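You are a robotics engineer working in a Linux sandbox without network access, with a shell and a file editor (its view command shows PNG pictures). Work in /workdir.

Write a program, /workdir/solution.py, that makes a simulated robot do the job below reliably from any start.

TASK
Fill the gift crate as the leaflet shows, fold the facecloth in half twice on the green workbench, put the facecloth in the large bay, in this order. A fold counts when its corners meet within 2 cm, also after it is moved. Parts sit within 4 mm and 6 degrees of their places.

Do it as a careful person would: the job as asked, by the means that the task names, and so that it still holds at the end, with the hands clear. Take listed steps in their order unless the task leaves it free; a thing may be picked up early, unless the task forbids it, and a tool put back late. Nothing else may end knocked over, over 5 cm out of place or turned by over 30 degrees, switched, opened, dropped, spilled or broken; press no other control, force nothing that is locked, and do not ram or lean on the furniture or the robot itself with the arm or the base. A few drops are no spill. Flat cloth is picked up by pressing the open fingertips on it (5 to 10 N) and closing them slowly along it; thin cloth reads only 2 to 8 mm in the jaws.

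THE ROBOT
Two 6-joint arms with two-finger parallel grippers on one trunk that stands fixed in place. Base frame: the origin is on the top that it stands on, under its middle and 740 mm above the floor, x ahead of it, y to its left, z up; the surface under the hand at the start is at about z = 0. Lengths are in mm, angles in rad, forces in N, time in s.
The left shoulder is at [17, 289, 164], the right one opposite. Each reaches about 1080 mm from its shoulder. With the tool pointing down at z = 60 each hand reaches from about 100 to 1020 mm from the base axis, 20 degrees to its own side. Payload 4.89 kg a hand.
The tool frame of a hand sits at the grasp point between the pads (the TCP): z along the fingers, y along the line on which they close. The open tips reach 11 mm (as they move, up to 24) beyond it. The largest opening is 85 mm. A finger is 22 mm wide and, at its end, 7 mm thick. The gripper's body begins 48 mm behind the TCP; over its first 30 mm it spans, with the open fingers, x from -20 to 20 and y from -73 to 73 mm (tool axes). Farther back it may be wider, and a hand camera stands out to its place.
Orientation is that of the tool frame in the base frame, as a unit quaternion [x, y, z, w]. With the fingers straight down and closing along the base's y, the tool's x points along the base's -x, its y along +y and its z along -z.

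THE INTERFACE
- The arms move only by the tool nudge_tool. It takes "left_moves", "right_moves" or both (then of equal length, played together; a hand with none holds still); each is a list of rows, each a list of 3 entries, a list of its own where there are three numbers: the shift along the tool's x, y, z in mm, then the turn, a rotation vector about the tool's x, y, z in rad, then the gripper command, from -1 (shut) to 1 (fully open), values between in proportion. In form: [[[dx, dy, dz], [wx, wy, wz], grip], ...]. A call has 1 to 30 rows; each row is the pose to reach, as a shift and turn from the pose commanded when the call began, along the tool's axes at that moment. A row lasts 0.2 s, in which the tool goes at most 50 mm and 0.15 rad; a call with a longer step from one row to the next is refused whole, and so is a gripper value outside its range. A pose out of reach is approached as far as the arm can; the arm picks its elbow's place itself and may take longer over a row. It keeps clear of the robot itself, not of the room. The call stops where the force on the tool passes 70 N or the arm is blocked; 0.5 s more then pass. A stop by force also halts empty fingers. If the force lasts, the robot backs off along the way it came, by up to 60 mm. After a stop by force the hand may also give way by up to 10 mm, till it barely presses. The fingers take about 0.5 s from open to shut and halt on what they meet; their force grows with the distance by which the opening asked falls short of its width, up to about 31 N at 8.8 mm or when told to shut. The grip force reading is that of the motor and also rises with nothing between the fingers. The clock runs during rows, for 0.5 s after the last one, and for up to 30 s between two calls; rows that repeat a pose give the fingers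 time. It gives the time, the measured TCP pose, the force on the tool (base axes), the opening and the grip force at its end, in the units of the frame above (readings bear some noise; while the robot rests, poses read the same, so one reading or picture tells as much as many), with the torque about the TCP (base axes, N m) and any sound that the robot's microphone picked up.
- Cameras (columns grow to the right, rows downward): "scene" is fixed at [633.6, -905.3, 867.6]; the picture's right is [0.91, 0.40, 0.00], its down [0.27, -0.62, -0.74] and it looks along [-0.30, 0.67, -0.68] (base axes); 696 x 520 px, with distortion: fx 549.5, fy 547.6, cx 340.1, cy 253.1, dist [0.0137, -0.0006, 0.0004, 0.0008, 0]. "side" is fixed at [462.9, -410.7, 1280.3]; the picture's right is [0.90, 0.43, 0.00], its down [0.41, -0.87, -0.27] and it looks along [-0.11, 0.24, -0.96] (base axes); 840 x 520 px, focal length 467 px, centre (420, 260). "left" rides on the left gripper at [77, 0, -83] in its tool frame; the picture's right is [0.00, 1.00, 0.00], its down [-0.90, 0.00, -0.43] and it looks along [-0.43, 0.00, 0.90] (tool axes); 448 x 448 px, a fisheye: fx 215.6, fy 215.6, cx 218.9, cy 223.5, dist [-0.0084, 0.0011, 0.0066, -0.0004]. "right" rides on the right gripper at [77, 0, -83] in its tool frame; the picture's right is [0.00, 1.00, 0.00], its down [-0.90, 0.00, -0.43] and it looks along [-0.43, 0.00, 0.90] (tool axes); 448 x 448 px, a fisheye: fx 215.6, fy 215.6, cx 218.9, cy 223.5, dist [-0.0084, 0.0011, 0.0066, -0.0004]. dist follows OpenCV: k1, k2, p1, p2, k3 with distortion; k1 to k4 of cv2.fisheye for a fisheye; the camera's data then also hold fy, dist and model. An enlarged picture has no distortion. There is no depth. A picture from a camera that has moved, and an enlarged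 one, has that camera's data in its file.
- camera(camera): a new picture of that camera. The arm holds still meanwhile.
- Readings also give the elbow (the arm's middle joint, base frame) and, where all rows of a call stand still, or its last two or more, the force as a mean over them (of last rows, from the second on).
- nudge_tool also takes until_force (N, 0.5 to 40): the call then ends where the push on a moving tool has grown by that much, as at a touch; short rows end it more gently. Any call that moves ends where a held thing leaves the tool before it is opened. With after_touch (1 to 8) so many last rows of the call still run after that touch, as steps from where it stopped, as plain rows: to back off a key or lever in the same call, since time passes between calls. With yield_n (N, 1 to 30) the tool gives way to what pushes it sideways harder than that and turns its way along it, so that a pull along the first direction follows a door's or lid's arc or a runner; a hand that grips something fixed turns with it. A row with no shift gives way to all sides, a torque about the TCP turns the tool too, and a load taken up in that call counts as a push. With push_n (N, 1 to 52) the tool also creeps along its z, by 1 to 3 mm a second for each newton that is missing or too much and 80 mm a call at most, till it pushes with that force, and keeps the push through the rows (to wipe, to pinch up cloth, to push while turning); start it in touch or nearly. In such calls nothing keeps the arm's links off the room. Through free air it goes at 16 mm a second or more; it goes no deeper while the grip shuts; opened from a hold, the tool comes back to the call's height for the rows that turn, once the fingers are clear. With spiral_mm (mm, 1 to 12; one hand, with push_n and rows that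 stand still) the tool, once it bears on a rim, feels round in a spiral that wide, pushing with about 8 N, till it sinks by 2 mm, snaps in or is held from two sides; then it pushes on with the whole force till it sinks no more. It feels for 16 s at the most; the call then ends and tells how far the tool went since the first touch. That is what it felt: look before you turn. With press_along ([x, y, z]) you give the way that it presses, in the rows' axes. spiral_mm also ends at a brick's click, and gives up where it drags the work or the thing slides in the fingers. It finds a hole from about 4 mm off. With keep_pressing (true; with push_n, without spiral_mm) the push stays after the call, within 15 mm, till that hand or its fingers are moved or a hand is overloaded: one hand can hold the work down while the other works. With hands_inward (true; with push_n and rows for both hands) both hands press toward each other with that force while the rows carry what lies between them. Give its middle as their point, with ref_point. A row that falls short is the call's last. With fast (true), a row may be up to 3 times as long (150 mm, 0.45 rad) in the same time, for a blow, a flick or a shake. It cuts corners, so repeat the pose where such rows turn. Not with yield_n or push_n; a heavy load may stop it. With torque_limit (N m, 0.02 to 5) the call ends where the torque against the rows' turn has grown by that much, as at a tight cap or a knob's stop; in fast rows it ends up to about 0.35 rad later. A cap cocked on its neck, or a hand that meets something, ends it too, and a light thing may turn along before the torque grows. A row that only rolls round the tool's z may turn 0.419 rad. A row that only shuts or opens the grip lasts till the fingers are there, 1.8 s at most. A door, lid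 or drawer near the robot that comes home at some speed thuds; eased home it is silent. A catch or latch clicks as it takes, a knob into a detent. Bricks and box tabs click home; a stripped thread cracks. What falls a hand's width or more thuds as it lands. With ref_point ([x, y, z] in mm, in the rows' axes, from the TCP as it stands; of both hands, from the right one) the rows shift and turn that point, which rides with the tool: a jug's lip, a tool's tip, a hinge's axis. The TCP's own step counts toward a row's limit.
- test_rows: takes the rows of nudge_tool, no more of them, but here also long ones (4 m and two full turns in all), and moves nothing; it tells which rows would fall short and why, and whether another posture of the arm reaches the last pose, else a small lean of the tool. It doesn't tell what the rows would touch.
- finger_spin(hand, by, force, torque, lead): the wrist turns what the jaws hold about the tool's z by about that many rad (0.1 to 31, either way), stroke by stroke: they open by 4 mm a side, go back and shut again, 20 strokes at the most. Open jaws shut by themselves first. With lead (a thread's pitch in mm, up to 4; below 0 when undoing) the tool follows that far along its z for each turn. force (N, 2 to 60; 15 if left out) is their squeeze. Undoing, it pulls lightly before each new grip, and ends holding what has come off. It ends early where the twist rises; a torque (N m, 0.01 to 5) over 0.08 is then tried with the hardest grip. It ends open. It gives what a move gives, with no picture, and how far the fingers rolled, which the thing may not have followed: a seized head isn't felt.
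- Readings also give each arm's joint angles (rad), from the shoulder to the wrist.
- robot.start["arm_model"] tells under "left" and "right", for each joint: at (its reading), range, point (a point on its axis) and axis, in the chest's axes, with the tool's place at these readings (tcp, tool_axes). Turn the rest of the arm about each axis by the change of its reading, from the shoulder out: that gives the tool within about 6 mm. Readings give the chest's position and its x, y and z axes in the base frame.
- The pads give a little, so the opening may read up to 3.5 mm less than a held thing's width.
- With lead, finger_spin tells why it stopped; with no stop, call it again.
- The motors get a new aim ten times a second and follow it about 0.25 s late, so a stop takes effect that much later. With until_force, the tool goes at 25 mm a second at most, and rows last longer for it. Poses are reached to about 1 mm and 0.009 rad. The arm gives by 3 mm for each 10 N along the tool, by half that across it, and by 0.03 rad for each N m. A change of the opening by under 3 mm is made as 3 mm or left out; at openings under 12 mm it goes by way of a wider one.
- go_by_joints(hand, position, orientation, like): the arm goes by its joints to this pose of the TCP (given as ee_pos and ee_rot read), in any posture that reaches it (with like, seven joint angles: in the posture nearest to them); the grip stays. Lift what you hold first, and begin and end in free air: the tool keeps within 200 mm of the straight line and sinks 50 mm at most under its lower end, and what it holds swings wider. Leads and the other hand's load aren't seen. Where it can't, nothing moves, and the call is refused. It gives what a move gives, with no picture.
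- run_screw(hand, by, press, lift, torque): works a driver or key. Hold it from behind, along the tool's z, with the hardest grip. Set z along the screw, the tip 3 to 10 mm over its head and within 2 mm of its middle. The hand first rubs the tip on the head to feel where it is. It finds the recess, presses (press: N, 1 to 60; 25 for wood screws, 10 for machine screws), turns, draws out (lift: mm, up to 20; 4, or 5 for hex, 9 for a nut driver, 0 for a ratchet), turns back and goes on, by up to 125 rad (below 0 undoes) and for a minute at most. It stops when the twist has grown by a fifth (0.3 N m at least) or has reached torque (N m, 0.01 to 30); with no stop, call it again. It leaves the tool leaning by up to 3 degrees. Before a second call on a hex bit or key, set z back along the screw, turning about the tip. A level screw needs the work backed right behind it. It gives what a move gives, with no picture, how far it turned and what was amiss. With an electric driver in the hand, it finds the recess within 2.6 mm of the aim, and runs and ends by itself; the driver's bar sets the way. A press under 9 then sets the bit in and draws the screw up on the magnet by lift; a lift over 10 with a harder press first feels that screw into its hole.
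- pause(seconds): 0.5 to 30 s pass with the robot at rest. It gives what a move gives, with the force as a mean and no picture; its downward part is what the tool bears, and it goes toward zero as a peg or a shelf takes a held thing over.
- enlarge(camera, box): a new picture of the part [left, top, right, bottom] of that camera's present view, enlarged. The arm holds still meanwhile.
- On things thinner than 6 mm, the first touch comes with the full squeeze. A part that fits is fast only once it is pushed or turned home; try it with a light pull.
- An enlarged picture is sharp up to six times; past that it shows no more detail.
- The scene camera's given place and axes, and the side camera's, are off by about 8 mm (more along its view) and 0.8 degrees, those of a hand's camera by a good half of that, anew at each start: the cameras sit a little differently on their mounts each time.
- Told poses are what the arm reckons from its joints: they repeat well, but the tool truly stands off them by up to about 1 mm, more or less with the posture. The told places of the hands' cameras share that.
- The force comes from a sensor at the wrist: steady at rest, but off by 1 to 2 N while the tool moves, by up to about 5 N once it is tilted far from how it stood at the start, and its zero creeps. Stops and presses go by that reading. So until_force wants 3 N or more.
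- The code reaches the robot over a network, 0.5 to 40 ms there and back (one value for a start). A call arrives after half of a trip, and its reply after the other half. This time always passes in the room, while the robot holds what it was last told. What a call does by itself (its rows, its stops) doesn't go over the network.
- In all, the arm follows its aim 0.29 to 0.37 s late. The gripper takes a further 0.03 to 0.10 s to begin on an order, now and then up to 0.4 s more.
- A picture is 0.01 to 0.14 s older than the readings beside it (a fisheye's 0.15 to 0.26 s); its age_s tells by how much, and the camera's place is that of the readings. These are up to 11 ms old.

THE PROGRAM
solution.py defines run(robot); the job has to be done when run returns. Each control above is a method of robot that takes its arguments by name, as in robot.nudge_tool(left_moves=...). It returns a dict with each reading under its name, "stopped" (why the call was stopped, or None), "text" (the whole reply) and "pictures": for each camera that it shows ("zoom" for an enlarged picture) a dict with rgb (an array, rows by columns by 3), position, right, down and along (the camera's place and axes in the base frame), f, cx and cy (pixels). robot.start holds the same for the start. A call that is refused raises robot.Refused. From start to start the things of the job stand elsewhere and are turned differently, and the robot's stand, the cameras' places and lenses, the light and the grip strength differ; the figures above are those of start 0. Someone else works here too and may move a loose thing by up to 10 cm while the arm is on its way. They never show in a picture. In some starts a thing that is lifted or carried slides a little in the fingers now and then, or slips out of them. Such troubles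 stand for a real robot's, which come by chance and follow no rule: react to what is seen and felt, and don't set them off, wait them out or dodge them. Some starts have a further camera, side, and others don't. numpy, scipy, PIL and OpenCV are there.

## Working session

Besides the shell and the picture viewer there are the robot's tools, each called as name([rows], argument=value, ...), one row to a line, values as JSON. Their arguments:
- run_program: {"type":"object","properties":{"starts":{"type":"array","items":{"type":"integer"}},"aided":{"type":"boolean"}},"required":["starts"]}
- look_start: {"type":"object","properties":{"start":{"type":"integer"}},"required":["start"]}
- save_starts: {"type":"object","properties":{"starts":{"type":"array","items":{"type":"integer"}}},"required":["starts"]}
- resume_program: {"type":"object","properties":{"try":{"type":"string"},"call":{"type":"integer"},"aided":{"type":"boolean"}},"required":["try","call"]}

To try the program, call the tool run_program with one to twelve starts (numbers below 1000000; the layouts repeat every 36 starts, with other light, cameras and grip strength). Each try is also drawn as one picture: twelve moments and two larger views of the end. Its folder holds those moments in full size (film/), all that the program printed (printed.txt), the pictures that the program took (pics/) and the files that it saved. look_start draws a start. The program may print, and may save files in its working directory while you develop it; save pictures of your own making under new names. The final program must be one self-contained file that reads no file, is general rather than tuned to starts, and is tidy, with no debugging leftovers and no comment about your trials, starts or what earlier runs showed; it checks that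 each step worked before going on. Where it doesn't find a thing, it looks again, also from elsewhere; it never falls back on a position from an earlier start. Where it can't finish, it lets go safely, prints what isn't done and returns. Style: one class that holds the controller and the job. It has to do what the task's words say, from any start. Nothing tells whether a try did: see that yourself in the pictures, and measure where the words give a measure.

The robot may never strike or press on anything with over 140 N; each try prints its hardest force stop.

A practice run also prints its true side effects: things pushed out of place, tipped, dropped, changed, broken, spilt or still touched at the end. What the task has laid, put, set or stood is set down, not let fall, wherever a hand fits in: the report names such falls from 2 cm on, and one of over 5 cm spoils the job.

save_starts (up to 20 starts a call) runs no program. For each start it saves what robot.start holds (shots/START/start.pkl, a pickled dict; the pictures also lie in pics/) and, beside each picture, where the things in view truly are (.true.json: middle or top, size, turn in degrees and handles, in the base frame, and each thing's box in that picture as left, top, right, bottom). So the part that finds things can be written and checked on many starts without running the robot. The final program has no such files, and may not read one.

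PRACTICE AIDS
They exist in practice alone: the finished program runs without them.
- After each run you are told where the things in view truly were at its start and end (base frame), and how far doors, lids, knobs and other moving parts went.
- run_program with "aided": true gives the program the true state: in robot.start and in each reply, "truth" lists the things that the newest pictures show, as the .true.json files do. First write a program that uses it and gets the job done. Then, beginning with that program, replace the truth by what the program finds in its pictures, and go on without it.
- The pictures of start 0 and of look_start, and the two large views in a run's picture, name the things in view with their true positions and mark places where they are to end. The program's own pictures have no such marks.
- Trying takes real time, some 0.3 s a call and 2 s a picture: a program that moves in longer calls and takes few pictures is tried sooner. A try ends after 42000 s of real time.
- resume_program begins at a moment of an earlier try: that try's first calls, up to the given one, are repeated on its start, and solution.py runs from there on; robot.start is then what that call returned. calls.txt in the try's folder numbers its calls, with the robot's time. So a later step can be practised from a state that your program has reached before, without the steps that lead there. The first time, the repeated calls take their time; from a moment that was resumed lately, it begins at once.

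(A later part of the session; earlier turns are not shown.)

```bash
cd /workdir && cat parts/40_cloth.py
```

```text
    # ------------------------------------------------------------------ seeing the cloth

    def find_cloth(self):
        """The middle of the cloth, searched for from one place after another."""
        for eye in ((480.0, 330.0), (560.0, 150.0), (420.0, 520.0), (520.0, -80.0)):
            self.travel("left", self.over("left", eye, 540.0, 0.0, 0.3), gap=FULL_GAP)
            view = self.look("left")
            self.widen_bench(view)
            for pixels in self.blobs(view, "pink", 7000.0, 150000.0):
                return self.on_level(view, pixels.mean(axis=0), 10.0) * [1.0, 1.0, 0.0]
        raise RuntimeError("the facecloth was not found")

    def cloth_outline(self, view, level):
        """The outline of the cloth on a level, anticlockwise in steps of 2 mm; None unless the view shows all of it."""
        pink = cv2.resize(self.shade(view, "pink"), None, fx=2, fy=2, interpolation=cv2.INTER_LINEAR) > 0.5
        contours = cv2.findContours(cv2.morphologyEx(pink.astype(np.uint8), cv2.MORPH_OPEN, np.ones((3, 3))),
                                    cv2.RETR_EXTERNAL, cv2.CHAIN_APPROX_NONE)[0]
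        if not contours:
            return None
        outline = self.on_level(view, (max(contours, key=cv2.contourArea)[:, 0] - 0.5) / 2, level)
        area = cv2.contourArea(outline[:, :2].astype(np.float32), True)
        if abs(area) < 7000.0 or not self.visible(view, outline).all():
            return None
        outline = ndimage.gaussian_filter1d(outline[::int(np.sign(area))], 1.5, axis=0, mode="wrap") * [1.0, 1.0, 0.0]
        closed = np.r_[outline, outline[:1]]
        run = np.r_[0.0, np.cumsum(np.linalg.norm(np.diff(closed, axis=0), axis=1))]
        return np.stack([np.interp(np.arange(0.0, run[-1], 2.0), run, column) for column in closed.T], axis=1)

    def see_cloth(self, half=230.0, level=4.0):
        """Look at the cloth from above and give its outline."""
        for _ in range(4):
            middle = self.find_cloth() if self.cloth is None else self.cloth
            eyes = [middle + [x, 0.0, z] for z in (500.0, 440.0) for x in (0.0, -60.0, 60.0, -120.0)]
            views = self.look_from("left", eyes, self.patch(middle, half, half), 0.0)
            outline = self.cloth_outline(views[0], level) if views else None
            self.cloth = None if outline is None else (outline.min(axis=0) + outline.max(axis=0)) / 2
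            if outline is not None and np.linalg.norm(self.cloth - middle) < 70.0:
                return outline
            half = 270.0
        raise RuntimeError("the facecloth cannot be made out")

    def tip(self, outline, index):
        """An outline at one of its places: the lines to both sides, and how much it looks like a corner of the cloth."""
        sides, crookedness = {}, 0.0
        for sense in (1, -1):
            points = outline[(index + sense * np.arange(3, 24)) % len(outline)]
            way = np.linalg.svd(points - points.mean(axis=0), full_matrices=False)[2][0]
            sides[sense] = way * np.sign(way @ (points[-1] - points[0]))
            crookedness += np.std(points @ np.cross(UP, way))
        angle = (self.bearing(sides[-1]) - self.bearing(sides[1])) % (2 * np.pi)
        return {"index": index, "point": outline[index], "sides": sides, "angle": angle,
                "merit": -abs(angle - np.pi / 2) - 0.3 * crookedness}

    @staticmethod
    def inner_angles(outline):
        angles = 0.0
        for steps in (6, 14):
            ahead, behind = np.roll(outline, -steps, axis=0) - outline, np.roll(outline, steps, axis=0) - outline
            angles = angles + (np.arctan2(behind[:, 1], behind[:, 0]) - np.arctan2(ahead[:, 1], ahead[:, 0])) % (2 * np.pi) / 2
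        return angles

    def cloth_tips(self, outline):
        """The pointed places of an outline, the likeliest corner first."""
        angles = self.inner_angles(outline)
        indices = np.flatnonzero((angles == ndimage.minimum_filter1d(angles, 21, mode="wrap")) & (angles < 2.45))
        return sorted((self.tip(outline, index) for index in indices), key=lambda tip: -tip["merit"])

    def neighbours(self, outline):
        """Pairs of places that may be the two ends of one edge, the likeliest first; the outline runs from the one to the other.

        A hem that lies free is as long as the cloth is wide, and has no notch where other folds come over it.
        """
        tips, pairs, notches = self.cloth_tips(outline), [], np.maximum(self.inner_angles(outline) - np.pi - 0.2, 0.0)
        ends = list(itertools.permutations(tips, 2))
        ends += [(tip, self.tip(outline, (tip["index"] + sense * 125) % len(outline)))[::sense] for tip in tips[:2] for sense in (1, -1)]
        for first, second in ends:
            steps = np.arange(1 + (second["index"] - first["index"]) % len(outline))
            if 130.0 < np.linalg.norm(second["point"] - first["point"]) < CLOTH_SIDE + 25.0:
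                worse, better = sorted((first["merit"], second["merit"]))
                pairs.append((0.7 * worse + 1.5 * better - abs(2.0 * len(steps) - CLOTH_SIDE) / 70.0
                              - 2.0 * notches[(first["index"] + steps) % len(outline)].max(), first, second))
        return [pair[1:] for pair in sorted(pairs, key=lambda pair: -pair[0])]

    @staticmethod
    def rectangle(outline):
        """The places where an outline comes nearest to the corners of its bounding rectangle, and how well it fills them."""
        points = outline[:, :2].astype(np.float32)
        frame = cv2.minAreaRect(points)
        indices = np.sort(cdist(cv2.boxPoints(frame), points).argmin(axis=1))
        return indices, cv2.contourArea(points) / np.prod(frame[1])

    # ------------------------------------------------------------------ handling the cloth with both hands

    def pinch_place(self, tip, sense):
        """Where the fingers pinch near a tip, and the way along the held edge, which leaves the tip in this sense."""
        along = tip["sides"][sense]
        inward = self.turn(UP * sense * np.arctan2(PINCH_INSET, PINCH_ASIDE) * min(tip["angle"] / (np.pi / 2), 1.0)) @ along
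        return tip["point"] + np.hypot(PINCH_ASIDE, PINCH_INSET) * inward, along

    def pinch_pose(self, hand, place, along, lean, flip):
        """The pose with the shut fingertips at a place, closing across a way and swung towards it."""
        pose = self.at(place, None, self.bearing(along) + flip * np.pi, self.lean_to(along, lean))
        return self.unwound(hand, self.backed(pose, self.tip_reach(0.0)))

    def stance(self, places, flips):
        """Poses of the hands for these places and ways, leant as little as will do; None if no lean helps."""
        options = []
        for hand, (place, along) in places.items():
            poses = [self.pinch_pose(hand, place, along, lean, flips[hand]) for lean in (0.0, 0.15, 0.3, 0.45, 0.6)]
            options.append([pose for pose in poses if self.clearance(hand, pose, PINCH_GAP) > 10.0])
            if not options[-1]:
                return None
        for poses in sorted(itertools.product(*options), key=lambda poses: sum(pose[3:5] @ pose[3:5] for pose in poses)):
            if len(poses) < 2 or self.arms_apart(dict(zip(places, poses)), PINCH_GAP) > 32.0:
                return dict(zip(places, poses))
        return None

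    def stances(self, stations, flips):
        """The stances at a row of stations; None unless they and the ways between them are clear."""
        found = []
        for places in stations:
            found.append(self.stance(places, flips))
            if found[-1] is None:
                return None
        for before, after in zip(found, found[1:]):
            for share in (0.25, 0.5, 0.75):
                poses = {hand: pose + share * (self.near(after[hand], pose) - pose) for hand, pose in before.items()}
                if (min(self.clearance(hand, pose, PINCH_GAP) for hand, pose in poses.items()) < 4.0
                        or (len(poses) > 1 and self.arms_apart(poses, PINCH_GAP) < 24.0)):
                    return None
        return found

    def station(self, width, ahead, height):
        """The places and ways of both hands in the lane, so far apart and so far along it."""
        middle, across, along = self.lane
        place = middle + ahead * along + height * UP
        return {"left": (place + width * across, -across), "right": (place, across)}

    def stance_room(self, places, lean):
        poses = {hand: self.pinch_pose(hand, *places[hand], lean * (hand == "right"), 0) for hand in HANDS}
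        return min(self.arms_apart(poses, PINCH_GAP), *(self.clearance(hand, poses[hand], PINCH_GAP) + 25.0 for hand in HANDS))

    def choose_lane(self):
        """The line of the right hand beside which the spread cloth lies free and within reach of both hands."""
        crate, width, best = self.things["crate"]["place"], CLOTH_SIDE - 2 * PINCH_ASIDE, (-np.inf, None)
        others = np.r_[self.obstacles["crate"][::3], self.obstacles["leaflet"][:29], self.rings([(0.0, 110.0)]) + self.base("left")]
        for x, y, angle in itertools.product(np.arange(400.0, 560.0, 20.0), np.arange(170.0, 340.0, 20.0), (0.0, -0.2, -0.4, -0.6)):
            self.lane = (np.array([x, crate[1] + y, 0.0]), self.heading(angle + np.pi / 2), self.heading(angle))
            middle, axes = self.lane[0] + width / 2 * self.lane[1], self.turn(UP * angle)
            room = min(self.bench_room(middle + self.patch(0.0, CLOTH_SIDE / 2, CLOTH_SIDE / 2) @ axes.T),
                       np.abs((others - middle) @ axes)[:, :2].max(axis=1).min() - CLOTH_SIDE / 2, 35.0) + 20.0
            far = np.linalg.norm((self.lane[0] - self.base("right"))[:2]) / 25.0
            for ahead, height in ((-170.0, 240.0), (125.0, 0.0), (-125.0, 0.0), (-125.0, 90.0), (175.0, 290.0), (-175.0, 290.0)):
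                if room - far > best[0]:
                    room = min(room, max(self.stance_room(self.station(width, ahead, height), lean) - 15.0 * lean for lean in (0.0, 0.2, 0.45)))
            best = max(best, (room - far, self.lane), key=lambda option: option[0])
        self.lane = best[1]

    def plan_lead(self, stations):
        """Stances for a row of stations, with the hands turned whichever way round leans them least."""
        plans = [self.stances(stations, dict(zip(stations[0], flips))) for flips in itertools.product((0, 1), repeat=len(stations[0]))]
        return min(filter(None, plans), default=None,
                   key=lambda stances: sum(np.linalg.norm(pose[3:5]) for stance in stances for pose in stance.values()))

    def lead(self, stances, step=22.0):
        paths = {hand: [self.pose(hand)] for hand in stances[0]}
        for stance, (hand, path) in itertools.product(stances, paths.items()):
            path.append(self.near(stance[hand], path[-1]))
        if not self.drive({hand: path[1:] for hand, path in paths.items()}, step=step):
            raise RuntimeError(f"the arms were stopped: {self.now['stopped']}")

    def pinch(self, low, high, gap, push=7.0):
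        """Press the open fingertips on the cloth and shut them slowly."""
        for hand in high:
            self.travel(hand, high[hand], gap=gap)
        self.lead([{hand: self.shifted(pose, UP * 18.0) for hand, pose in low.items()}], 30.0)
        for hand, pose in low.items():
            self.move(hand, self.near(self.shifted(pose, -UP * 12.0), self.pose(hand)), step=4.0, until_force=4.0)
        self.set_gap(list(low), 0.0, rows=5, push_n=push)

    def holds_cloth(self, hands):
        return all(self.opening(hand) > 1.0 for hand in hands)

    def release(self, hands, gap):
        self.set_gap(hands, gap + 8.0, rows=4)
        self.lead([{hand: self.shifted(self.pose(hand), UP * rise) for hand in hands} for rise in (30.0, 110.0)], 25.0)

    def stand_by(self):
        """Take the right arm out of the view of the cloth."""
        self.park("right")

    def spread(self, outline):
        """Lift the cloth by what seems an edge, pull that straight, and draw the cloth down in the lane."""
        length = CLOTH_SIDE - PINCH_INSET - PINCH_GAP / 2
        path = [(CLOTH_SIDE / 2 + 25.0, length + 50.0), (CLOTH_SIDE / 2 + 20.0, length - 5.0), (-50.0, 30.0), (CLOTH_SIDE / 2 - length, 8.0)]
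        for first, second in self.neighbours(outline)[:4]:
            places = (self.pinch_place(first, 1), self.pinch_place(second, -1))
            width = np.linalg.norm(places[0][0] - places[1][0])
            sense = 1 if (places[1][0] - places[0][0]) @ self.lane[1] > 0.0 else -1
            grips = dict(zip(HANDS[::-sense], places))
            start = [{hand: (grips[hand][0] + UP * height, grips[hand][1]) for hand in HANDS} for height in (0.0, 90.0)]
            stances = self.plan_lead(start + [self.station(width, -sense * ahead, height) for ahead, height in path])
            if stances:
                break
        else:
            raise RuntimeError("the hands cannot both reach the facecloth")
        self.pinch(*stances[:2], PINCH_GAP)
        self.lead(stances[1:3])
        pose = self.pose("left")
        self.move("left", self.shifted(pose, (380.0 - width) * self.lane[1]), step=5.0, until_force=4.0)
        wider = self.pose("left")[:3] - pose[:3] - 6.0 * self.lane[1]
        self.lead([dict(stance, left=self.shifted(stance["left"], wider)) for stance in stances[2:]])
        self.release(HANDS, PINCH_GAP)
        self.stand_by()
        self.cloth = self.lane[0] + CLOTH_SIDE * 0.4 * self.lane[1]
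        return width + wider @ self.lane[1]

    def corner_near(self, view, guess, outward):
        """The outermost point of the cloth in a level direction, near a guess; None if no corner is seen there."""
        span = np.arange(-55.0, 56.0)
        points = guess + np.stack(np.broadcast_arrays(span[:, None], span[None, :], 4.0), axis=-1)
        pink = ndimage.binary_opening(self.sample(self.shade(view, "pink"), self.project(view, points)) > 0.5, np.ones((3, 3)))
        if not 0.02 < pink.mean() < 0.75:
            return None
        corner = points[pink][np.argsort(points[pink] @ outward)[-8:]].mean(axis=0) * [1.0, 1.0, 0.0]
        return corner if np.abs(corner - guess).max() < 50.0 and self.visible(view, corner + self.patch(0.0, 8.0, 8.0)).all() else None

    def carry(self, hands, half, start, end, inset, path):
        """Stances that pinch an edge, swing it over to another place and lead it along a path of distances ahead and heights.

        An edge is its middle and its heading; ahead is to its left, where the cloth lies.
        """
        def spot(edge, ahead, height):
            return np.r_[edge[0] + ahead * self.heading(edge[1] + np.pi / 2) + height * UP, self.wrap(edge[1], start[1])]

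        spots = [spot(start, inset, 0.0), *np.linspace(spot(start, inset, 90.0), spot(end, *path[0]), 4), *(spot(end, *point) for point in path[1:])]
        return self.plan_lead([{hand: (spot[:3] - sign * half * self.heading(spot[3]), sign * self.heading(spot[3]))
                                for hand, sign in zip(hands, (1, -1))} for spot in spots])

    def fold(self, corners, hands, gap, inset, flap, level):
        """Lift the cloth by the edge between two corners, lay its far half down and bring the edge back over that."""
        half = np.linalg.norm(corners[1] - corners[0]) / 2
        along = self.lane[1] * (1.0 if hands[0] == "right" else -1.0)
        back, hanging = np.cross(UP, along), CLOTH_SIDE - 27.0
        hem = self.lane[0] + (half - FOLD_ASIDE) * self.lane[1] - 50.0 * back
        path = [(-105.0, hanging + 12.0), (15.0, hanging - 28.0), (CLOTH_SIDE / 2, hanging - CLOTH_SIDE / 2 + 5.0),
                (105.0, 92.0), (flap + 25.0, level + 45.0), (flap, level)]
        stances = self.carry(hands, half - FOLD_ASIDE, (corners[:2].mean(axis=0), self.bearing(corners[1] - corners[0])),
                             (hem, self.bearing(along)), inset, path)
        if stances is None:
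            raise RuntimeError("the hands cannot reach the facecloth")
        self.pinch(*stances[:2], gap)
        self.lead(stances[1:5])
        self.lead(stances[5:6], 16.0)
        self.lead(stances[6:7], 16.0)
        guesses = [hem + sign * half * along for sign in (-1, 1)]
        ends = [self.corner_near(self.look(hand, guess, 60.0), guess, sign * along - back) for hand, guess, sign in zip(hands, guesses, (-1, 1))]
        self.report(guesses, ends)
        if all(end is not None for end in ends):
            swing = self.wrap(self.bearing(ends[1] - ends[0]) - self.bearing(along))
            stances = [{hand: self.at(np.mean(ends, axis=0) + self.turn(UP * swing) @ (pose[:3] - hem), None, pose[5] + swing, pose[3:5])
                        for hand, pose in stance.items()} for stance in stances]
        self.lead(stances[7:], 12.0)
        self.release(hands, gap)
        self.stand_by()
        self.cloth = hem + CLOTH_SIDE / 4 * back
```

```bash
cd /workdir && cat exp/debug.py exp/c4.py exp/c5.py exp/e1.py parts/90_job.py tools/build.sh tools/res.py tools/cl.sh tools/last.sh tools/t_r1.py tools/t_lane.py tools/sn.py
```

```text
import pickle, builtins, traceback, time, functools
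_f = open('log.txt', 'w') if __name__ != 'solution' else None
def fmt(x):
    if isinstance(x, (np.ndarray, float, np.floating)): return np.round(x, 2).tolist()
    if isinstance(x, dict) and 'place' in x and 'kind' in x:
        return '%s@%s z%s yaw%.1f sup%.2f' % (x['kind'], np.round(x['place'], 1).tolist(), np.round(x['axes'][:, 2], 3).tolist(), np.degrees(np.arctan2(x['axes'][1, 0], x['axes'][0, 0])), x['support'])
    if isinstance(x, (list, tuple)) and len(x) < 8: return [fmt(y) for y in x]
    if isinstance(x, (str, int, bool, type(None), np.bool_)): return x
    return '..'
def log(*a): builtins.print(*[fmt(x) for x in a], file=_f, flush=True)
def print(*a): log('PRINT', *[str(x) for x in a])
class Dbg(Job):
    def __init__(s, robot):
        s.n = 0; s.calls = 0; s.truth = robot.start.get('truth'); s.tag = ''; s.depth = 0; s.stack = []
        super().__init__(robot)
        pickle.dump(robot.start, open('start.pkl', 'wb'))
    @classmethod
    def resume(cls, robot):
        import base64, zlib
        s = cls.__new__(cls); s.__dict__.update(pickle.loads(zlib.decompress(base64.b64decode(STATE))))
        s.robot = robot; s.n = 0; s.truth = robot.start.get('truth'); s.tag = ''; s.depth = 0; s.stack = []
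        s.now.update(robot.start)
        return s
    def call(s, name, **a):
        r = super().call(name, **a); s.calls += 1
        if r.get('truth'): s.truth = r['truth']
        if r['stopped']: log('  ' * s.depth, 'STOP', s.calls, r['stopped'][r['stopped'].find(':') + 1:][:50], *[x for h in HANDS if h + '_moves' in a for x in (s.pose(h), r[h + '_force'])])
        for l in r['text'].split('\n'):
            if 'sound' in l or 'hear' in l or 'thud' in l: log('SOUND', s.calls, l)
        return r
    def th(s, name):
        T = (s.truth['things'] if isinstance(s.truth, dict) else s.truth) or []
        return [t for t in T if name in t['name']]
    def look(s, hand, points=None, margin=0.0):
        v = super().look(hand, points, margin); s.n += 1
        v['id'] = s.n
        pickle.dump(dict(v, truth=s.truth, mount=dict(s.mount), gain=dict(s.gain), call=s.calls, tag=s.tag or '/'.join(s.stack), things=dict(s.things), held={h: s.held[h] and dict(s.held[h]) for h in HANDS}, seated=list(s.seated), now={k: x for k, x in s.now.items() if k not in ('pictures', 'truth')}), open('v%03d.pkl' % s.n, 'wb'))
        return v
    def note(s, name, thing):
        if thing and not (s.stack and s.stack[-1] in ('make_room', 'slide_leaflet')):
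            T = sorted(s.th(thing['kind']), key=lambda t: np.linalg.norm(np.array(t['centre']) - thing['place']))[:1]
            log('  ' * s.depth, 'note v%d' % s.n, name, thing, *['TRUE %s yaw %s tilt %s' % (t['centre'], t.get('yaw'), t.get('tilt')) for t in T])
        super().note(name, thing)
    def note_carried(s, hand, thing):
        T = sorted(s.th(thing['kind']), key=lambda t: np.linalg.norm(np.array(t['centre']) - thing['place']))[:1]
        log('  ' * s.depth, 'carried v%d' % s.n, thing, 'moved', thing['place'] - s.carried(hand)['place'], 'gap', s.opening(hand), *['TRUE %s yaw %s tilt %s' % (t['centre'], t.get('yaw'), t.get('tilt')) for t in T])
        super().note_carried(hand, thing)
    def set_gap(s, hands, gap, rows=1, **o):
        r = super().set_gap(hands, gap, rows, **o)
        if gap > 0 and getattr(s, 'snaps', 0): s.snap('open')
        if gap == 0: log('  ' * s.depth, 'shut', *[x for h in ([hands] if isinstance(hands, str) else hands) for x in (s.pose(h), s.opening(h), r[h + '_force'])])
        return r
    def show(s, h, *a): log(s.calls, s.now['time_s'], *a, h, s.pose(h), s.now[h + '_force'], s.opening(h), s.now[h + '_grip_force'])
    def save(s):
        pickle.dump({k: ({a: x for a, x in v.items() if a not in ('pictures', 'truth')} if k == 'now' else v) for k, v in s.__dict__.items() if k not in ('robot', 'start', 'n', 'calls', 'truth', 'tag', 'depth', 'stack')}, open('state%03d.pkl' % s.calls, 'wb'))
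def traced(name):
    f = getattr(Job, name)
    def g(s, *a, **k):
        log('  ' * s.depth + '>', name, 'call', s.calls, 't', s.now['time_s'], *a, *([s.pose(a[0]), s.now[a[0] + '_torque']] if name in ('lower', 'rub') else [])); s.depth += 1; s.stack.append(name)
        if s.depth == 1: s.save()
        try:
            r = f(s, *a, **k)
            if r is not None: log('  ' * s.depth + '=', r)
            return r
        finally: s.depth -= 1; s.stack.pop()
    setattr(Dbg, name, g)
for _n in 'overview calibrate measure_leaflet survey make_room slide_leaflet fill pick take hand_over seat lower rub withdraw in_place find_crate_again'.split():
    if hasattr(Job, _n): traced(_n)

class Cl(Dbg):
    k = 0
    def snap(s, tag, half=230):
        c = np.mean([s.tool(h)[0] for h in HANDS if h == 'left' or not s.parked(h)], axis=0); c[2] = max(c[2] - 110, 20); half = s.half
        v = s.as_view(s.scene, 'scene'); p = s.project(v, c); r = half * v['f'][0] / np.linalg.norm(c - v['place'])
        box = [int(max(p[0] - r, 0)), int(max(p[1] - r, 0)), int(min(p[0] + r, 695)), int(min(p[1] + r, 519))]
        r = s.call('enlarge', camera='scene', box=box); s.k += 1
        cv2.imwrite('snap%02d_%s.jpg' % (s.k, tag), np.asarray(r['pictures']['zoom']['rgb'])[:, :, ::-1]); s.cl('snap ' + tag)
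    def cl(s, tag):
        for t in s.th('facecloth'): log('CLOTH', tag, 'v%d' % s.n, 'call', s.calls, 't', s.now['time_s'], str(np.array(t['own_corners']).astype(int).tolist()).replace(' ', ''), t['lies_open'], t['top_z'])
    def lead(s, stances, step=22.0):
        super().lead(stances, step); log('  lead', s.calls, *[x for h in stances[0] for x in (s.pose(h), s.now[h + '_force'], s.opening(h))])
        if s.snaps and s.gap['left'] == 0: s.snap('lead')
    def see_cloth(s, *a, **k):
        o = super().see_cloth(*a, **k); s.cl('see'); s.save(); return o
    def report(s, *a): log('REPORT', *a); s.cl('report')
    snaps = False; half = 230
    def quad(s, o):
        idx, fill = s.rectangle(o); P = o[idx]; log('RECT', P[:, :2].round(), np.linalg.norm(P - np.roll(P, -1, 0), axis=1), fill); return P

def run(robot):
    s = Cl.resume(robot); s.snaps = True
    try:
        P = s.quad(s.see_cloth()); s.half = 170
        k = np.argmin([(P[i] + P[(i + 1) % 4]) @ s.lane[1] for i in range(4)]); P = np.roll(P, -k, 0)
        s.fold(P, HANDS, 38.0, 25.0, 24.0, 22.0)
        s.quad(s.see_cloth())
    except Exception: log(traceback.format_exc())
    log('END', s.calls, s.now['time_s'])

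def run(robot):
    s = Cl.resume(robot); s.snaps = False; s.half = 150
    try:
        s.park('right')
        P = s.quad(s.see_cloth())
        k = np.argmax([(P[i] + P[(i + 1) % 4]) @ s.lane[1] for i in range(4)]); P = np.roll(P, -k, 0)
        a, b = P[:2].mean(0), P[2:].mean(0); inward = s.unit(b - a); along = s.unit(P[1] - P[0]); g, i = 44, 8
        low = s.pinch_pose('left', a + i * inward, along, 0, 0)
        s.travel('left', s.shifted(low, UP * 80), gap=g); s.lead([{'left': s.shifted(low, UP * 22)}])
        s.move('left', s.shifted(s.pose('left'), -UP * 34), step=4.0, until_force=4.0)
        d = s.tool('left')[1].T @ inward * g / 2; rows = []
        for t in (.2, .4, .6, .8, 1, 1, 1, 1):
            s.gap['left'] = g * (1 - t); rows.append(s.row('left', d * t))
        s.call('nudge_tool', left_moves=rows, push_n=7); s.snaps = True
        def at(u, z, lean): return {'left': s.backed(s.at(a + u * inward + z * UP, None, low[5], s.lean_to(-inward, lean)), 24)}
        s.lead([at(35, 30, 0), at(70, 80, 0)], 16); s.lead([at(110, 105, 0), at(150, 115, .1)], 16); s.lead([at(200, 100, .3), at(245, 65, .5)], 16); s.lead([at(275, 32, .6)], 12)
        s.set_gap('left', 30, rows=4); s.snaps = False
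        s.lead([at(295, 45, .6), at(310, 120, .4)])
        s.quad(s.see_cloth())
    except Exception: log(traceback.format_exc())
    log('END', s.calls, s.now['time_s'])

def run(robot):
    s = Dbg(robot)
    try:
        s.prepare(); log(s.mount['left'], s.mount['right'])
        s.fill_crate()
    except Exception:
        log(traceback.format_exc())
    log('END', s.calls, s.now['time_s'])

    # ------------------------------------------------------------------ the job

    def prepare(self):
        """Set the cameras right and learn where everything is."""
        for hand in HANDS:
            self.balance(self.as_view(self.start["pictures"][hand], hand))
        self.right_arms()
        self.overview()
        self.calibrate("left")
        self.measure_leaflet("left")
        self.park("left")
        self.calibrate("right")

    def fill_crate(self):
        self.survey()
        home = self.things["leaflet"]["place"]
        self.make_room(self.loose())
        for step in STEPS:
            self.fill(step)
        shift = (home - self.things["leaflet"]["place"]) * [1.0, 1.0, 0.0]
        if np.linalg.norm(shift) > 20.0:
            self.slide_leaflet(shift)
#!/bin/bash
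# build.sh [experiment [state]]  -> solution.py
cd /workdir
if [ -n "$1" ]; then cat $(ls parts/*.py | grep -v 99_run) exp/debug.py ${2:+exp/state.py} exp/$1.py > solution.py; else cat parts/*.py > solution.py; fi
python3 -m py_compile solution.py && wc -l solution.py; date
# res.py run statecall [resumecall]  -> exp/state.py
import sys,pickle,zlib,base64,os,numpy as np
sys.path.insert(0,'/workdir/tools')
from truth import start
run='/workdir/runs/'+sys.argv[1]; st=pickle.load(open(run+'/state%03d.pkl'%int(sys.argv[2]),'rb'))
s0=pickle.load(open(run+'/start.pkl','rb')) if os.path.exists(run+'/start.pkl') else start(int(run.split('start')[1].split('_')[0]))
st['start']={'arm_model':s0['arm_model'],'pictures':{h:dict(s0['pictures'][h],rgb=np.zeros((448,448,3),np.uint8)) for h in ('left','right')}}
st['calls']=int(sys.argv[-1])
open('/workdir/exp/state.py','w').write('\nSTATE = %r\n'%base64.b64encode(zlib.compress(pickle.dumps(st))).decode())
#!/bin/bash
# cl.sh run  -> terse cloth log
grep -E "${2:-CLOTH|shut|WIDTH|RECT|LANE|Error|END|REPORT|PRINT|SOUND}" /workdir/runs/$1/log.txt | sed 's/\.0\b//g; s/, /,/g' | cut -c1-${3:-170}
#!/bin/bash
# last.sh range cols size [pattern]
cd /workdir; R=$(ls runs | tail -1); echo $R; tools/cl.sh $R "$4"; cd tools; rm -f ../view/a.png; python3 sn.py ${2:-5} ${3:-300} $R$1
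from t_lane import *
import itertools
def opts(j,h,place,way,free):
    rad=j.unit((place-j.base(h))*[1,1,0]); out=[]
    for name,d,ang in [('0',way,0)]+[(n+str(int(a*10)),d,a) for a in (.2,.4,.6,.8) for n,d in ((('e',way),('o',rad),('i',-rad)) if free else (('e',way),('n',-way)))]:
        pose=j.backed(j.at(place,None,j.bearing(way),j.lean_to(d,ang)),24)
        c=j.clearance(h,pose,40)
        if c>8: out.append((ang,name,pose))
    return out
def solve(j,places,free):
    O=[opts(j,h,*places[h],free) for h in S.HANDS]
    if not O[0]: return 'L--'
    if not O[1]: return 'R--'
    for a,b in sorted(itertools.product(*O),key=lambda ab:ab[0][0]**2+ab[1][0]**2):
        if j.arms_apart({'left':a[2],'right':b[2]},40)>30: return a[1]+'/'+b[1]
    return 'AA'
for s in (0,1,2,3,4,8,9,10,15,17,19,23,24,31):
    j=cloth_scene(s); j.choose_lane(); m,ac,al=j.lane; out=[]
    for a,z in ((19,0),(-20,300),(25,258),(135,143),(100,92),(17,13)):
        p=m+(a-20)*ac+z*S.UP; out.append(solve(j,{'left':(p-130*al,al),'right':(p+130*al,-al)},z>50))
    out.append('|')
    for a,z in ((-117,0),(0,100),(117,20)):
        p=m+a*al+z*S.UP; out.append(solve(j,{'left':(p+108*ac,-ac),'right':(p,ac)},z>50))
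    print(s,m[:2].round(),round(j.bearing(al),1),*out,flush=True)
from t_plan import *
def cloth_scene(s):
    j=scene(s)
    if 'leaflet' not in j.things: return None
    for n in j.loose(): j.note(n,None)
    j.seated=list(S.STEPS); j.note('crate',j.things['crate'])
    wb=truth(s)['green workbench'][0]['top']; j.bench=cv2.convexHull(j.patch(np.array(wb),395,595)[:,:2].astype(np.float32))[:,0]
    return j
if __name__=='__main__':
  for s in range(36):
    j=cloth_scene(s)
    if j is None: continue
    t0=time.time(); j.choose_lane(); t1=time.time()-t0; out=[]
    for sense in (1,-1):
        path=[(117,0),(117,90),(175,292),(170,237),(-50,30),(-92,8)]
        st=j.plan_lead([j.station(252,-sense*a,h) for a,h in path])
        out.append(st and ' '.join('%d%d'%tuple(round(np.linalg.norm(x[h][3:5])/.15) for h in S.HANDS) for x in st))
    print(s,j.lane[0][:2],round(j.bearing(j.lane[2]),1),out,'%.1f %.1f'%(t1,time.time()-t0-t1),flush=True)
from dev import *
# sn.py ncols size run[:from:to] ...  snapshots and top views of cloth runs in time order
import os,re
n=int(sys.argv[1]); size=int(sys.argv[2]); rows=[]
for a in sys.argv[3:]:
    r,*rng=a.split(':'); run='/workdir/runs/'+r; j=job(0); ims=[]; k=0
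    for l in open(run+'/log.txt'):
        if not l.startswith('CLOTH') or 'report' in l: continue
        w=l.split()
        if w[1]=='snap':
            k+=1; im=cv2.imread(sorted(glob.glob(run+'/snap*'))[k-1])
        else:
            v=pickle.load(open(run+'/v%03d.pkl'%int(re.search(r' v(\d+) ',l).group(1)),'rb')); j.mount=v['mount']; t=tr(v,'facecloth')[0]; K=np.array(t['own_corners']); c=np.array(t['centre'])
            half=230 if t['lies_open']>0.28 or t['top_z']>60 else 130; g=np.linspace(half,-half,460)
            im=j.sample(bgr(v),j.project(v,np.stack(np.broadcast_arrays(c[0]+g[:,None],c[1]+g[None,:],6.0),-1)))
            for i,q in enumerate(K): p=(int(230+(c[1]-q[1])*230/half),int(230+(c[0]-q[0])*230/half)); cv2.circle(im,p,3,(255,0,0),-1); cv2.putText(im,str(i),p,0,.6,(0,0,0),2)
        im=cv2.resize(im,(size,size),interpolation=cv2.INTER_AREA); cv2.putText(im,'%s #%d %s'%(r.split('start')[1],len(ims),w[2] if w[1]=='snap' else w[1]),(3,14),0,.5,(0,0,255),1); ims.append(im)
    if len(rng)==1: ims=[ims[int(i)] for i in rng[0].split(',') if int(i)<len(ims)]
    elif rng: ims=ims[int(rng[0]):int(rng[1])]
    rows+=ims+[np.zeros((size,size,3),np.uint8)]*(-len(ims)%n)
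montage(rows,n,'/workdir/view/a.png')
```

```bash
cd /workdir && cat parts/20_camera.py parts/30_scene.py
```

```text
    # ------------------------------------------------------------------ cameras

    def lens_in_tool(self, hand):
        """The told place and axes of a hand's camera in its tool frame."""
        place, axes = self.tool(hand)
        view = self.as_view(self.start["pictures"][hand], hand)
        return axes.T @ (view["place"] - place), axes.T @ view["axes"]

    @staticmethod
    def as_view(picture, camera):
        axes = Rotation.from_matrix(np.array([picture["right"], picture["down"], picture["along"]]).T).as_matrix()
        return {"rgb": np.asarray(picture["rgb"]), "camera": camera, "axes": axes,
                "place": np.array(picture["position"], float), "model": picture.get("model"),
                "f": np.array([picture["f"], picture.get("fy", picture["f"])]),
                "middle": np.array([picture["cx"], picture["cy"]]) - 0.5, "dist": picture.get("dist")}

    def eye(self, view):
        """Place and axes of a view's camera, with what is known of its mount's error."""
        mount = self.mount.get(view["camera"], np.zeros(6))
        return view["place"] + view["axes"] @ mount[:3], view["axes"] @ self.turn(mount[3:])

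    def project(self, view, points):
        """Pixels of points; those behind the camera come to lie far outside the picture."""
        place, axes = self.eye(view)
        local = (np.asarray(points, float) - place) @ axes
        depth = np.maximum(local[..., 2:], 1e-3)
        flat = local[..., :2] / depth
        if view["model"] == "fisheye":
            radius = np.maximum(np.linalg.norm(flat, axis=-1, keepdims=True), 1e-9)
            angle = np.arctan(radius)
            flat = flat / radius * angle * np.polyval([*view["dist"][::-1], 1.0], angle**2)
        return np.clip(view["middle"] + view["f"] * flat, -1e4, 1e4)

    def rays(self, view, pixels):
        flat = (np.asarray(pixels, float) - view["middle"]) / view["f"]
        if view["model"] == "fisheye":
            radius = np.maximum(np.linalg.norm(flat, axis=-1, keepdims=True), 1e-9)
            angle = radius / np.polyval([*view["dist"][::-1], 1.0], radius**2)
            flat = flat / radius * np.tan(np.minimum(angle, 1.5))
        return np.concatenate([flat, np.ones_like(flat[..., :1])], axis=-1) @ self.eye(view)[1].T

    def on_level(self, view, pixels, z):
        """Where the rays of these pixels meet the level z."""
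        place, rays = self.eye(view)[0], self.rays(view, pixels)
        return place + rays * ((z - place[2]) / np.minimum(rays[..., 2:], -1e-3))

    @staticmethod
    def sample(image, pixels, outside=0.0):
        """Bilinear values of an image at any array of pixels."""
        flat = np.asarray(pixels, np.float32).reshape(-1, 2)
        padded = np.zeros((-(-len(flat) // 1024) * 1024, 2), np.float32)
        padded[:len(flat)] = flat
        values = cv2.remap(image, padded.reshape(-1, 1024, 2), None, cv2.INTER_LINEAR, borderValue=(outside,) * 4)
        return values.reshape((-1,) + image.shape[2:])[:len(flat)].reshape(np.shape(pixels)[:-1] + image.shape[2:])

    def look(self, hand, points=None, margin=0.0):
        """A picture of a hand's camera: the whole view, or enlarged to these points and a margin round them."""
        if points is None:
            view = self.as_view(self.call("camera", camera=hand)["pictures"][hand], hand)
        else:
            view = self.as_view(self.call("enlarge", camera=hand, box=self.box_round(hand, points, margin))
                                ["pictures"]["zoom"], hand)
        view["tool"], view["gap"] = self.tool(hand), self.opening(hand)
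        return view

    def lens_view(self, hand, place, axes):
        """What is known of a hand camera's view, were the tool to stand there."""
        return dict(self.as_view(self.start["pictures"][hand], hand), place=place + axes @ self.lens[hand][0],
                    axes=axes @ self.lens[hand][1], tool=(place, axes), gap=self.gap[hand])

    def box_round(self, hand, points, margin):
        lens = self.lens_view(hand, *self.tool(hand))
        place, axes = self.eye(lens)
        around = np.atleast_2d(points)[:, None, :] + margin * np.r_[np.eye(3), -np.eye(3)]
        local = (around.reshape(-1, 3) - place) @ axes
        flat = local[:, :2] / np.maximum(local[:, 2:], 1.0)
        half = np.clip(np.ptp(flat, axis=0).max() / 2, 0.14, 1.1)
        middle = np.clip((flat.min(axis=0) + flat.max(axis=0)) / 2, half - [1.3, 1.5], [1.3, 1.5] - half)
        corners = np.array([[*(middle + half * np.array(signs)), 1.0] for signs in itertools.product((-1, 1), repeat=2)])
        pixels = self.project(lens, place + corners @ axes.T)
        box = [pixels[:2, 0].max(), pixels[::2, 1].max(), pixels[2:, 0].min(), pixels[1::2, 1].min()]
        return [int(np.clip(round(value), 0, lens["rgb"].shape[0])) for value in box]

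    def over(self, hand, point, height, yaw=0.0, pitch=0.0):
        """The pose with the camera this high over a point; a pitch turns the camera towards straight down."""
        pose = self.at(point, height, yaw, self.lean_to(-self.heading(yaw), pitch))
        return self.shifted(pose, -self.axes(pose) @ self.lens[hand][0])

    def vantage(self, hand, eyes, points, yaws=None, beside=()):
        """A pose with the camera at one of the eyes that sees the points and keeps clear, also of these poses of the other arm."""
        points, best = np.atleast_2d(points), (-np.inf, None)
        for rank, eye in enumerate(np.asarray(eyes, float)):
            sight = self.unit(points.mean(axis=0) - eye)
            lean = self.lean_to(sight, np.arccos(-sight[2])) if yaws is None else (0.0, 0.0)
            for yaw in np.arange(0.0, 2 * np.pi, np.pi / 4) if yaws is None else yaws:
                pose = self.at(eye, None, yaw, lean)
                pose = self.unwound(hand, self.shifted(pose, -self.axes(pose) @ self.lens[hand][0]))
                room = self.clearance(hand, pose)
                if room > 5.0:
                    room = min([room] + [self.arms_apart({hand: pose, self.other(hand): other}) - 20.0 for other in beside])
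                    seen = self.visible(self.lens_view(hand, pose[:3], self.axes(pose)), points).mean()
                    merit = min(room, 35.0) + 80.0 * seen - 2.0 * abs(pose[5] - self.pose(hand)[5]) - abs(self.twist(hand, pose)) - 3.0 * rank
                    if room > 5.0 and merit > best[0]:
                        best = (merit, pose)
        return best[1]

    def look_from(self, hand, eyes, points, margin, yaws=None):
        """An enlarged view of points from one of the eyes, as a list: empty if the hand can't get to any."""
        pose = self.vantage(hand, eyes, points, yaws)
        if pose is None:
            return []
        try:
            self.travel(hand, pose, gap=FULL_GAP)
        except RuntimeError:
            return []
        return [self.look(hand, points, margin)]

    # ------------------------------------------------------------------ knowing the scene

    def surface(self, kind):
        """Points all over a thing, in its own frame."""
        def grid(*spans):
            return np.array(list(itertools.product(*spans)))

        if kind == "crate":
            points = grid(np.linspace(-1.0, 1.0, 43), np.linspace(-1.0, 1.0, 44), (10.0, 25.0, CRATE_RIM)) * [*CRATE_HALF[:2], 1.0]
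            return points[np.any(np.abs(points[:, :2]) > np.array(CRATE_HALF[:2]) - 7.0, axis=1)]
        if kind == "leaflet":
            return np.array([[x, y, z] for x, z in np.linspace(*LEAFLET_FACE, 21) for y in np.linspace(-LEAFLET_HALF, LEAFLET_HALF, 29)])
        if kind in DIVIDERS:
            length, thickness, height = DIVIDERS[kind]
            return grid(np.linspace(-length, length, int(length / 3)), (-thickness, thickness), np.linspace(-height, height, 5))
        radius, shoulder, neck, cap_radius, height = BOTTLES[kind]
        levels = np.linspace(0.0, height, 14)
        return self.rings(zip(levels - height / 2, np.interp(levels, (shoulder, neck), (radius, cap_radius))))[::2]

    def note(self, name, thing):
        """Remember where a thing is, or with None that it is there no more."""
        if thing is None:
            self.things.pop(name, None)
            self.obstacles.pop(name, None)
            return
        self.things[name] = thing
        self.obstacles[name] = self.placed(thing, self.surface(thing["kind"]))
        if name == "crate":
            for step in self.seated:
                self.obstacles[step] = self.placed(self.goal(step), self.surface(step[0]))

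    def goal(self, step, lift=0.0):
        """A part at its place in the crate, or so much above it."""
        kind, x, y, yaw = step
        half_height = DIVIDERS[kind][2] if kind in DIVIDERS else BOTTLES[kind][4] / 2
        crate = self.things["crate"]
        return self.thing(kind, self.placed(crate, [x, y, CRATE_FLOOR + half_height + lift]), crate["axes"] @ self.turn(UP * yaw))

    @staticmethod
    def patch(middle, half_x, half_y):
        return np.array([[x, y, 0.0] for x in (-half_x, 0.0, half_x) for y in (-half_y, 0.0, half_y)]) + middle

    def levelled(self, thing):
        """A crate or leaflet set flat on the bench."""
        return dict(thing, place=thing["place"] * [1.0, 1.0, 0.0], axes=self.turn(UP * self.bearing(thing["axes"][:, 0])))

    def rim(self):
        return self.placed(self.things["crate"], self.patch(UP * CRATE_RIM, *CRATE_HALF[:2]))

    def widen_bench(self, view):
        """Add what a view shows of the green top to the known outline of the bench."""
        green = cv2.morphologyEx((self.shade(view, "bench") > 0.5).astype(np.uint8), cv2.MORPH_OPEN, np.ones((5, 5)))
        for contour in sorted(cv2.findContours(green, cv2.RETR_EXTERNAL, cv2.CHAIN_APPROX_SIMPLE)[0], key=cv2.contourArea)[-1:]:
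            points = self.on_level(view, contour[:, 0], 0.0)[:, :2]
            points = np.r_[self.bench, points[np.abs(points).max(axis=1) < 900.0]].astype(np.float32)
            self.bench = cv2.convexHull(points)[:, 0]

    def bench_room(self, points):
        """How far the outermost of these points lies inside the edge of the bench."""
        return min(cv2.pointPolygonTest(self.bench, point[:2], True) for point in np.atleast_2d(points).tolist())

    def overview(self):
        """Find crate and leaflet from high above, from one place after another."""
        for hand, eye in (("left", (490.0, 120.0)), ("left", (600.0, -20.0)), ("right", (520.0, -250.0)), ("left", (450.0, 300.0))):
            pose = self.pose(hand)
            self.go(hand, self.at(pose, max(pose[2], 430.0), pose[5]))
            self.travel(hand, self.over(hand, eye, 540.0, 0.0, 0.3), gap=FULL_GAP)
            view = self.look(hand)
            self.balance(view)
            self.widen_bench(view)
            for name, find in (("crate", self.find_crate), ("leaflet", self.find_leaflet)):
                if name not in self.things:
                    thing = find([view])
                    self.note(name, thing if thing["support"] > 0.45 else None)
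            if "crate" in self.things and "leaflet" in self.things:
                return
        raise RuntimeError("the crate and the leaflet were not both found")

    def find_crate_again(self, hand):
        eyes = [self.things["crate"]["place"] + [30.0, y, 560.0] for y in (0.0, -80.0, 80.0)]
        for view in self.look_from(hand, eyes, self.rim(), 170.0):
            crate = self.find_crate([view])
            if crate["support"] > 0.45:
                self.note("crate", crate)
                return
        self.note("crate", None)
        self.overview()

    def calibrate(self, hand):
        """Find how a hand's camera truly sits, from views of the crate that all have to agree."""
        side = 1.0 if hand == "left" else -1.0
        for _ in range(3):
            views = []
            for x, y, z, yaw in ((-30.0, 150.0, 470.0, 0.2), (70.0, -110.0, 430.0, -1.4), (20.0, 0.0, 270.0, -2.9),
                                 (10.0, 30.0, 260.0, -1.5), (0.0, 0.0, 265.0, 0.1), (10.0, 40.0, 330.0, 1.2)):
                eyes = [self.things["crate"]["place"] + [x + out, side * y, z + rise] for rise in (0.0, 50.0) for out in (0.0, 50.0)]
                views += self.look_from(hand, eyes, self.rim(), 25.0, [side * yaw, side * yaw * 0.8])
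            self.mount[hand] = np.zeros(6)
            crate = self.fit(self.levelled(self.things["crate"]), views, 20.0, SLACK_LEVEL, calibrate=hand)
            if len(views) > 3 and min(self.fit(crate, [view], 1.5, SLACK_LEVEL)["support"] for view in views) > 0.5:
                self.note("crate", crate)
                return
            self.mount[hand] = np.zeros(6)
            self.find_crate_again(hand)
        raise RuntimeError(f"the {hand} camera could not be checked against the crate")

    def measure_leaflet(self, hand):
        for reach in (20.0, None):
            leaflet = self.things["leaflet"]
            eyes = [self.placed(leaflet, [x, y, 560.0]) for x in (260.0, 340.0) for y in (0.0, 100.0, -100.0)]
            views = self.look_from(hand, eyes, self.corners(leaflet), 25.0 if reach else 130.0)
            leaflet = self.fit(leaflet, views, reach, SLACK_COARSE) if reach or not views else self.find_leaflet(views)
            if leaflet["support"] > 0.5:
                self.note("leaflet", self.levelled(self.fit(self.levelled(leaflet), views, 12.0, SLACK_LEVEL)))
                return

    def survey(self, everywhere=False):
        """Find the parts that are still loose: on the right of the crate, or all over the bench."""
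        crate = self.things["crate"]["place"]
        right = self.patch([470.0, crate[1] - 330.0, 20.0], 290.0, 230.0)
        stations = [("right", right, (360.0, -60.0)), ("right", right, (610.0, 70.0)), ("right", right, (560.0, -130.0))]
        if everywhere:
            middle = self.patch([500.0, crate[1], 20.0], 260.0, 260.0)
            stations += [("right", right, (420.0, 90.0)), ("right", middle, (460.0, -100.0)), ("left", middle, (620.0, 30.0)),
                         ("left", middle, (450.0, 130.0))]
        views = []
        for hand, points, (x, y) in stations:
            eyes = [[x + out, points[4, 1] + y - aside, z] for z in (540.0, 480.0) for aside in (0.0, 80.0) for out in (0.0, -60.0)]
            views += self.look_from(hand, eyes, points, 20.0)
        for view in views:
            self.widen_bench(view)
        for name in self.loose():
            self.note(name, None)
        wanted = [step[0] for step in STEPS if step not in self.seated]
        found = [self.find_bottle(kind, views) for kind in wanted if kind in BOTTLES]
        if any(kind in DIVIDERS for kind in wanted):
            found += [thing for thing in self.find_dividers(views)
                      if not any(self.inside(self.goal(step), thing["place"], 8.0) for step in self.seated)]
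        for number, thing in enumerate(found):
            if thing and thing["kind"] in wanted:
                wanted.remove(thing["kind"])
                self.note(f"{thing['kind']} {number}", self.settled(thing, views, 8.0))
        if wanted and not everywhere:
            self.survey(everywhere=True)

    def loose(self, kind=None):
        return [name for name, thing in self.things.items()
                if name not in ("crate", "leaflet") and kind in (None, thing["kind"])]
```

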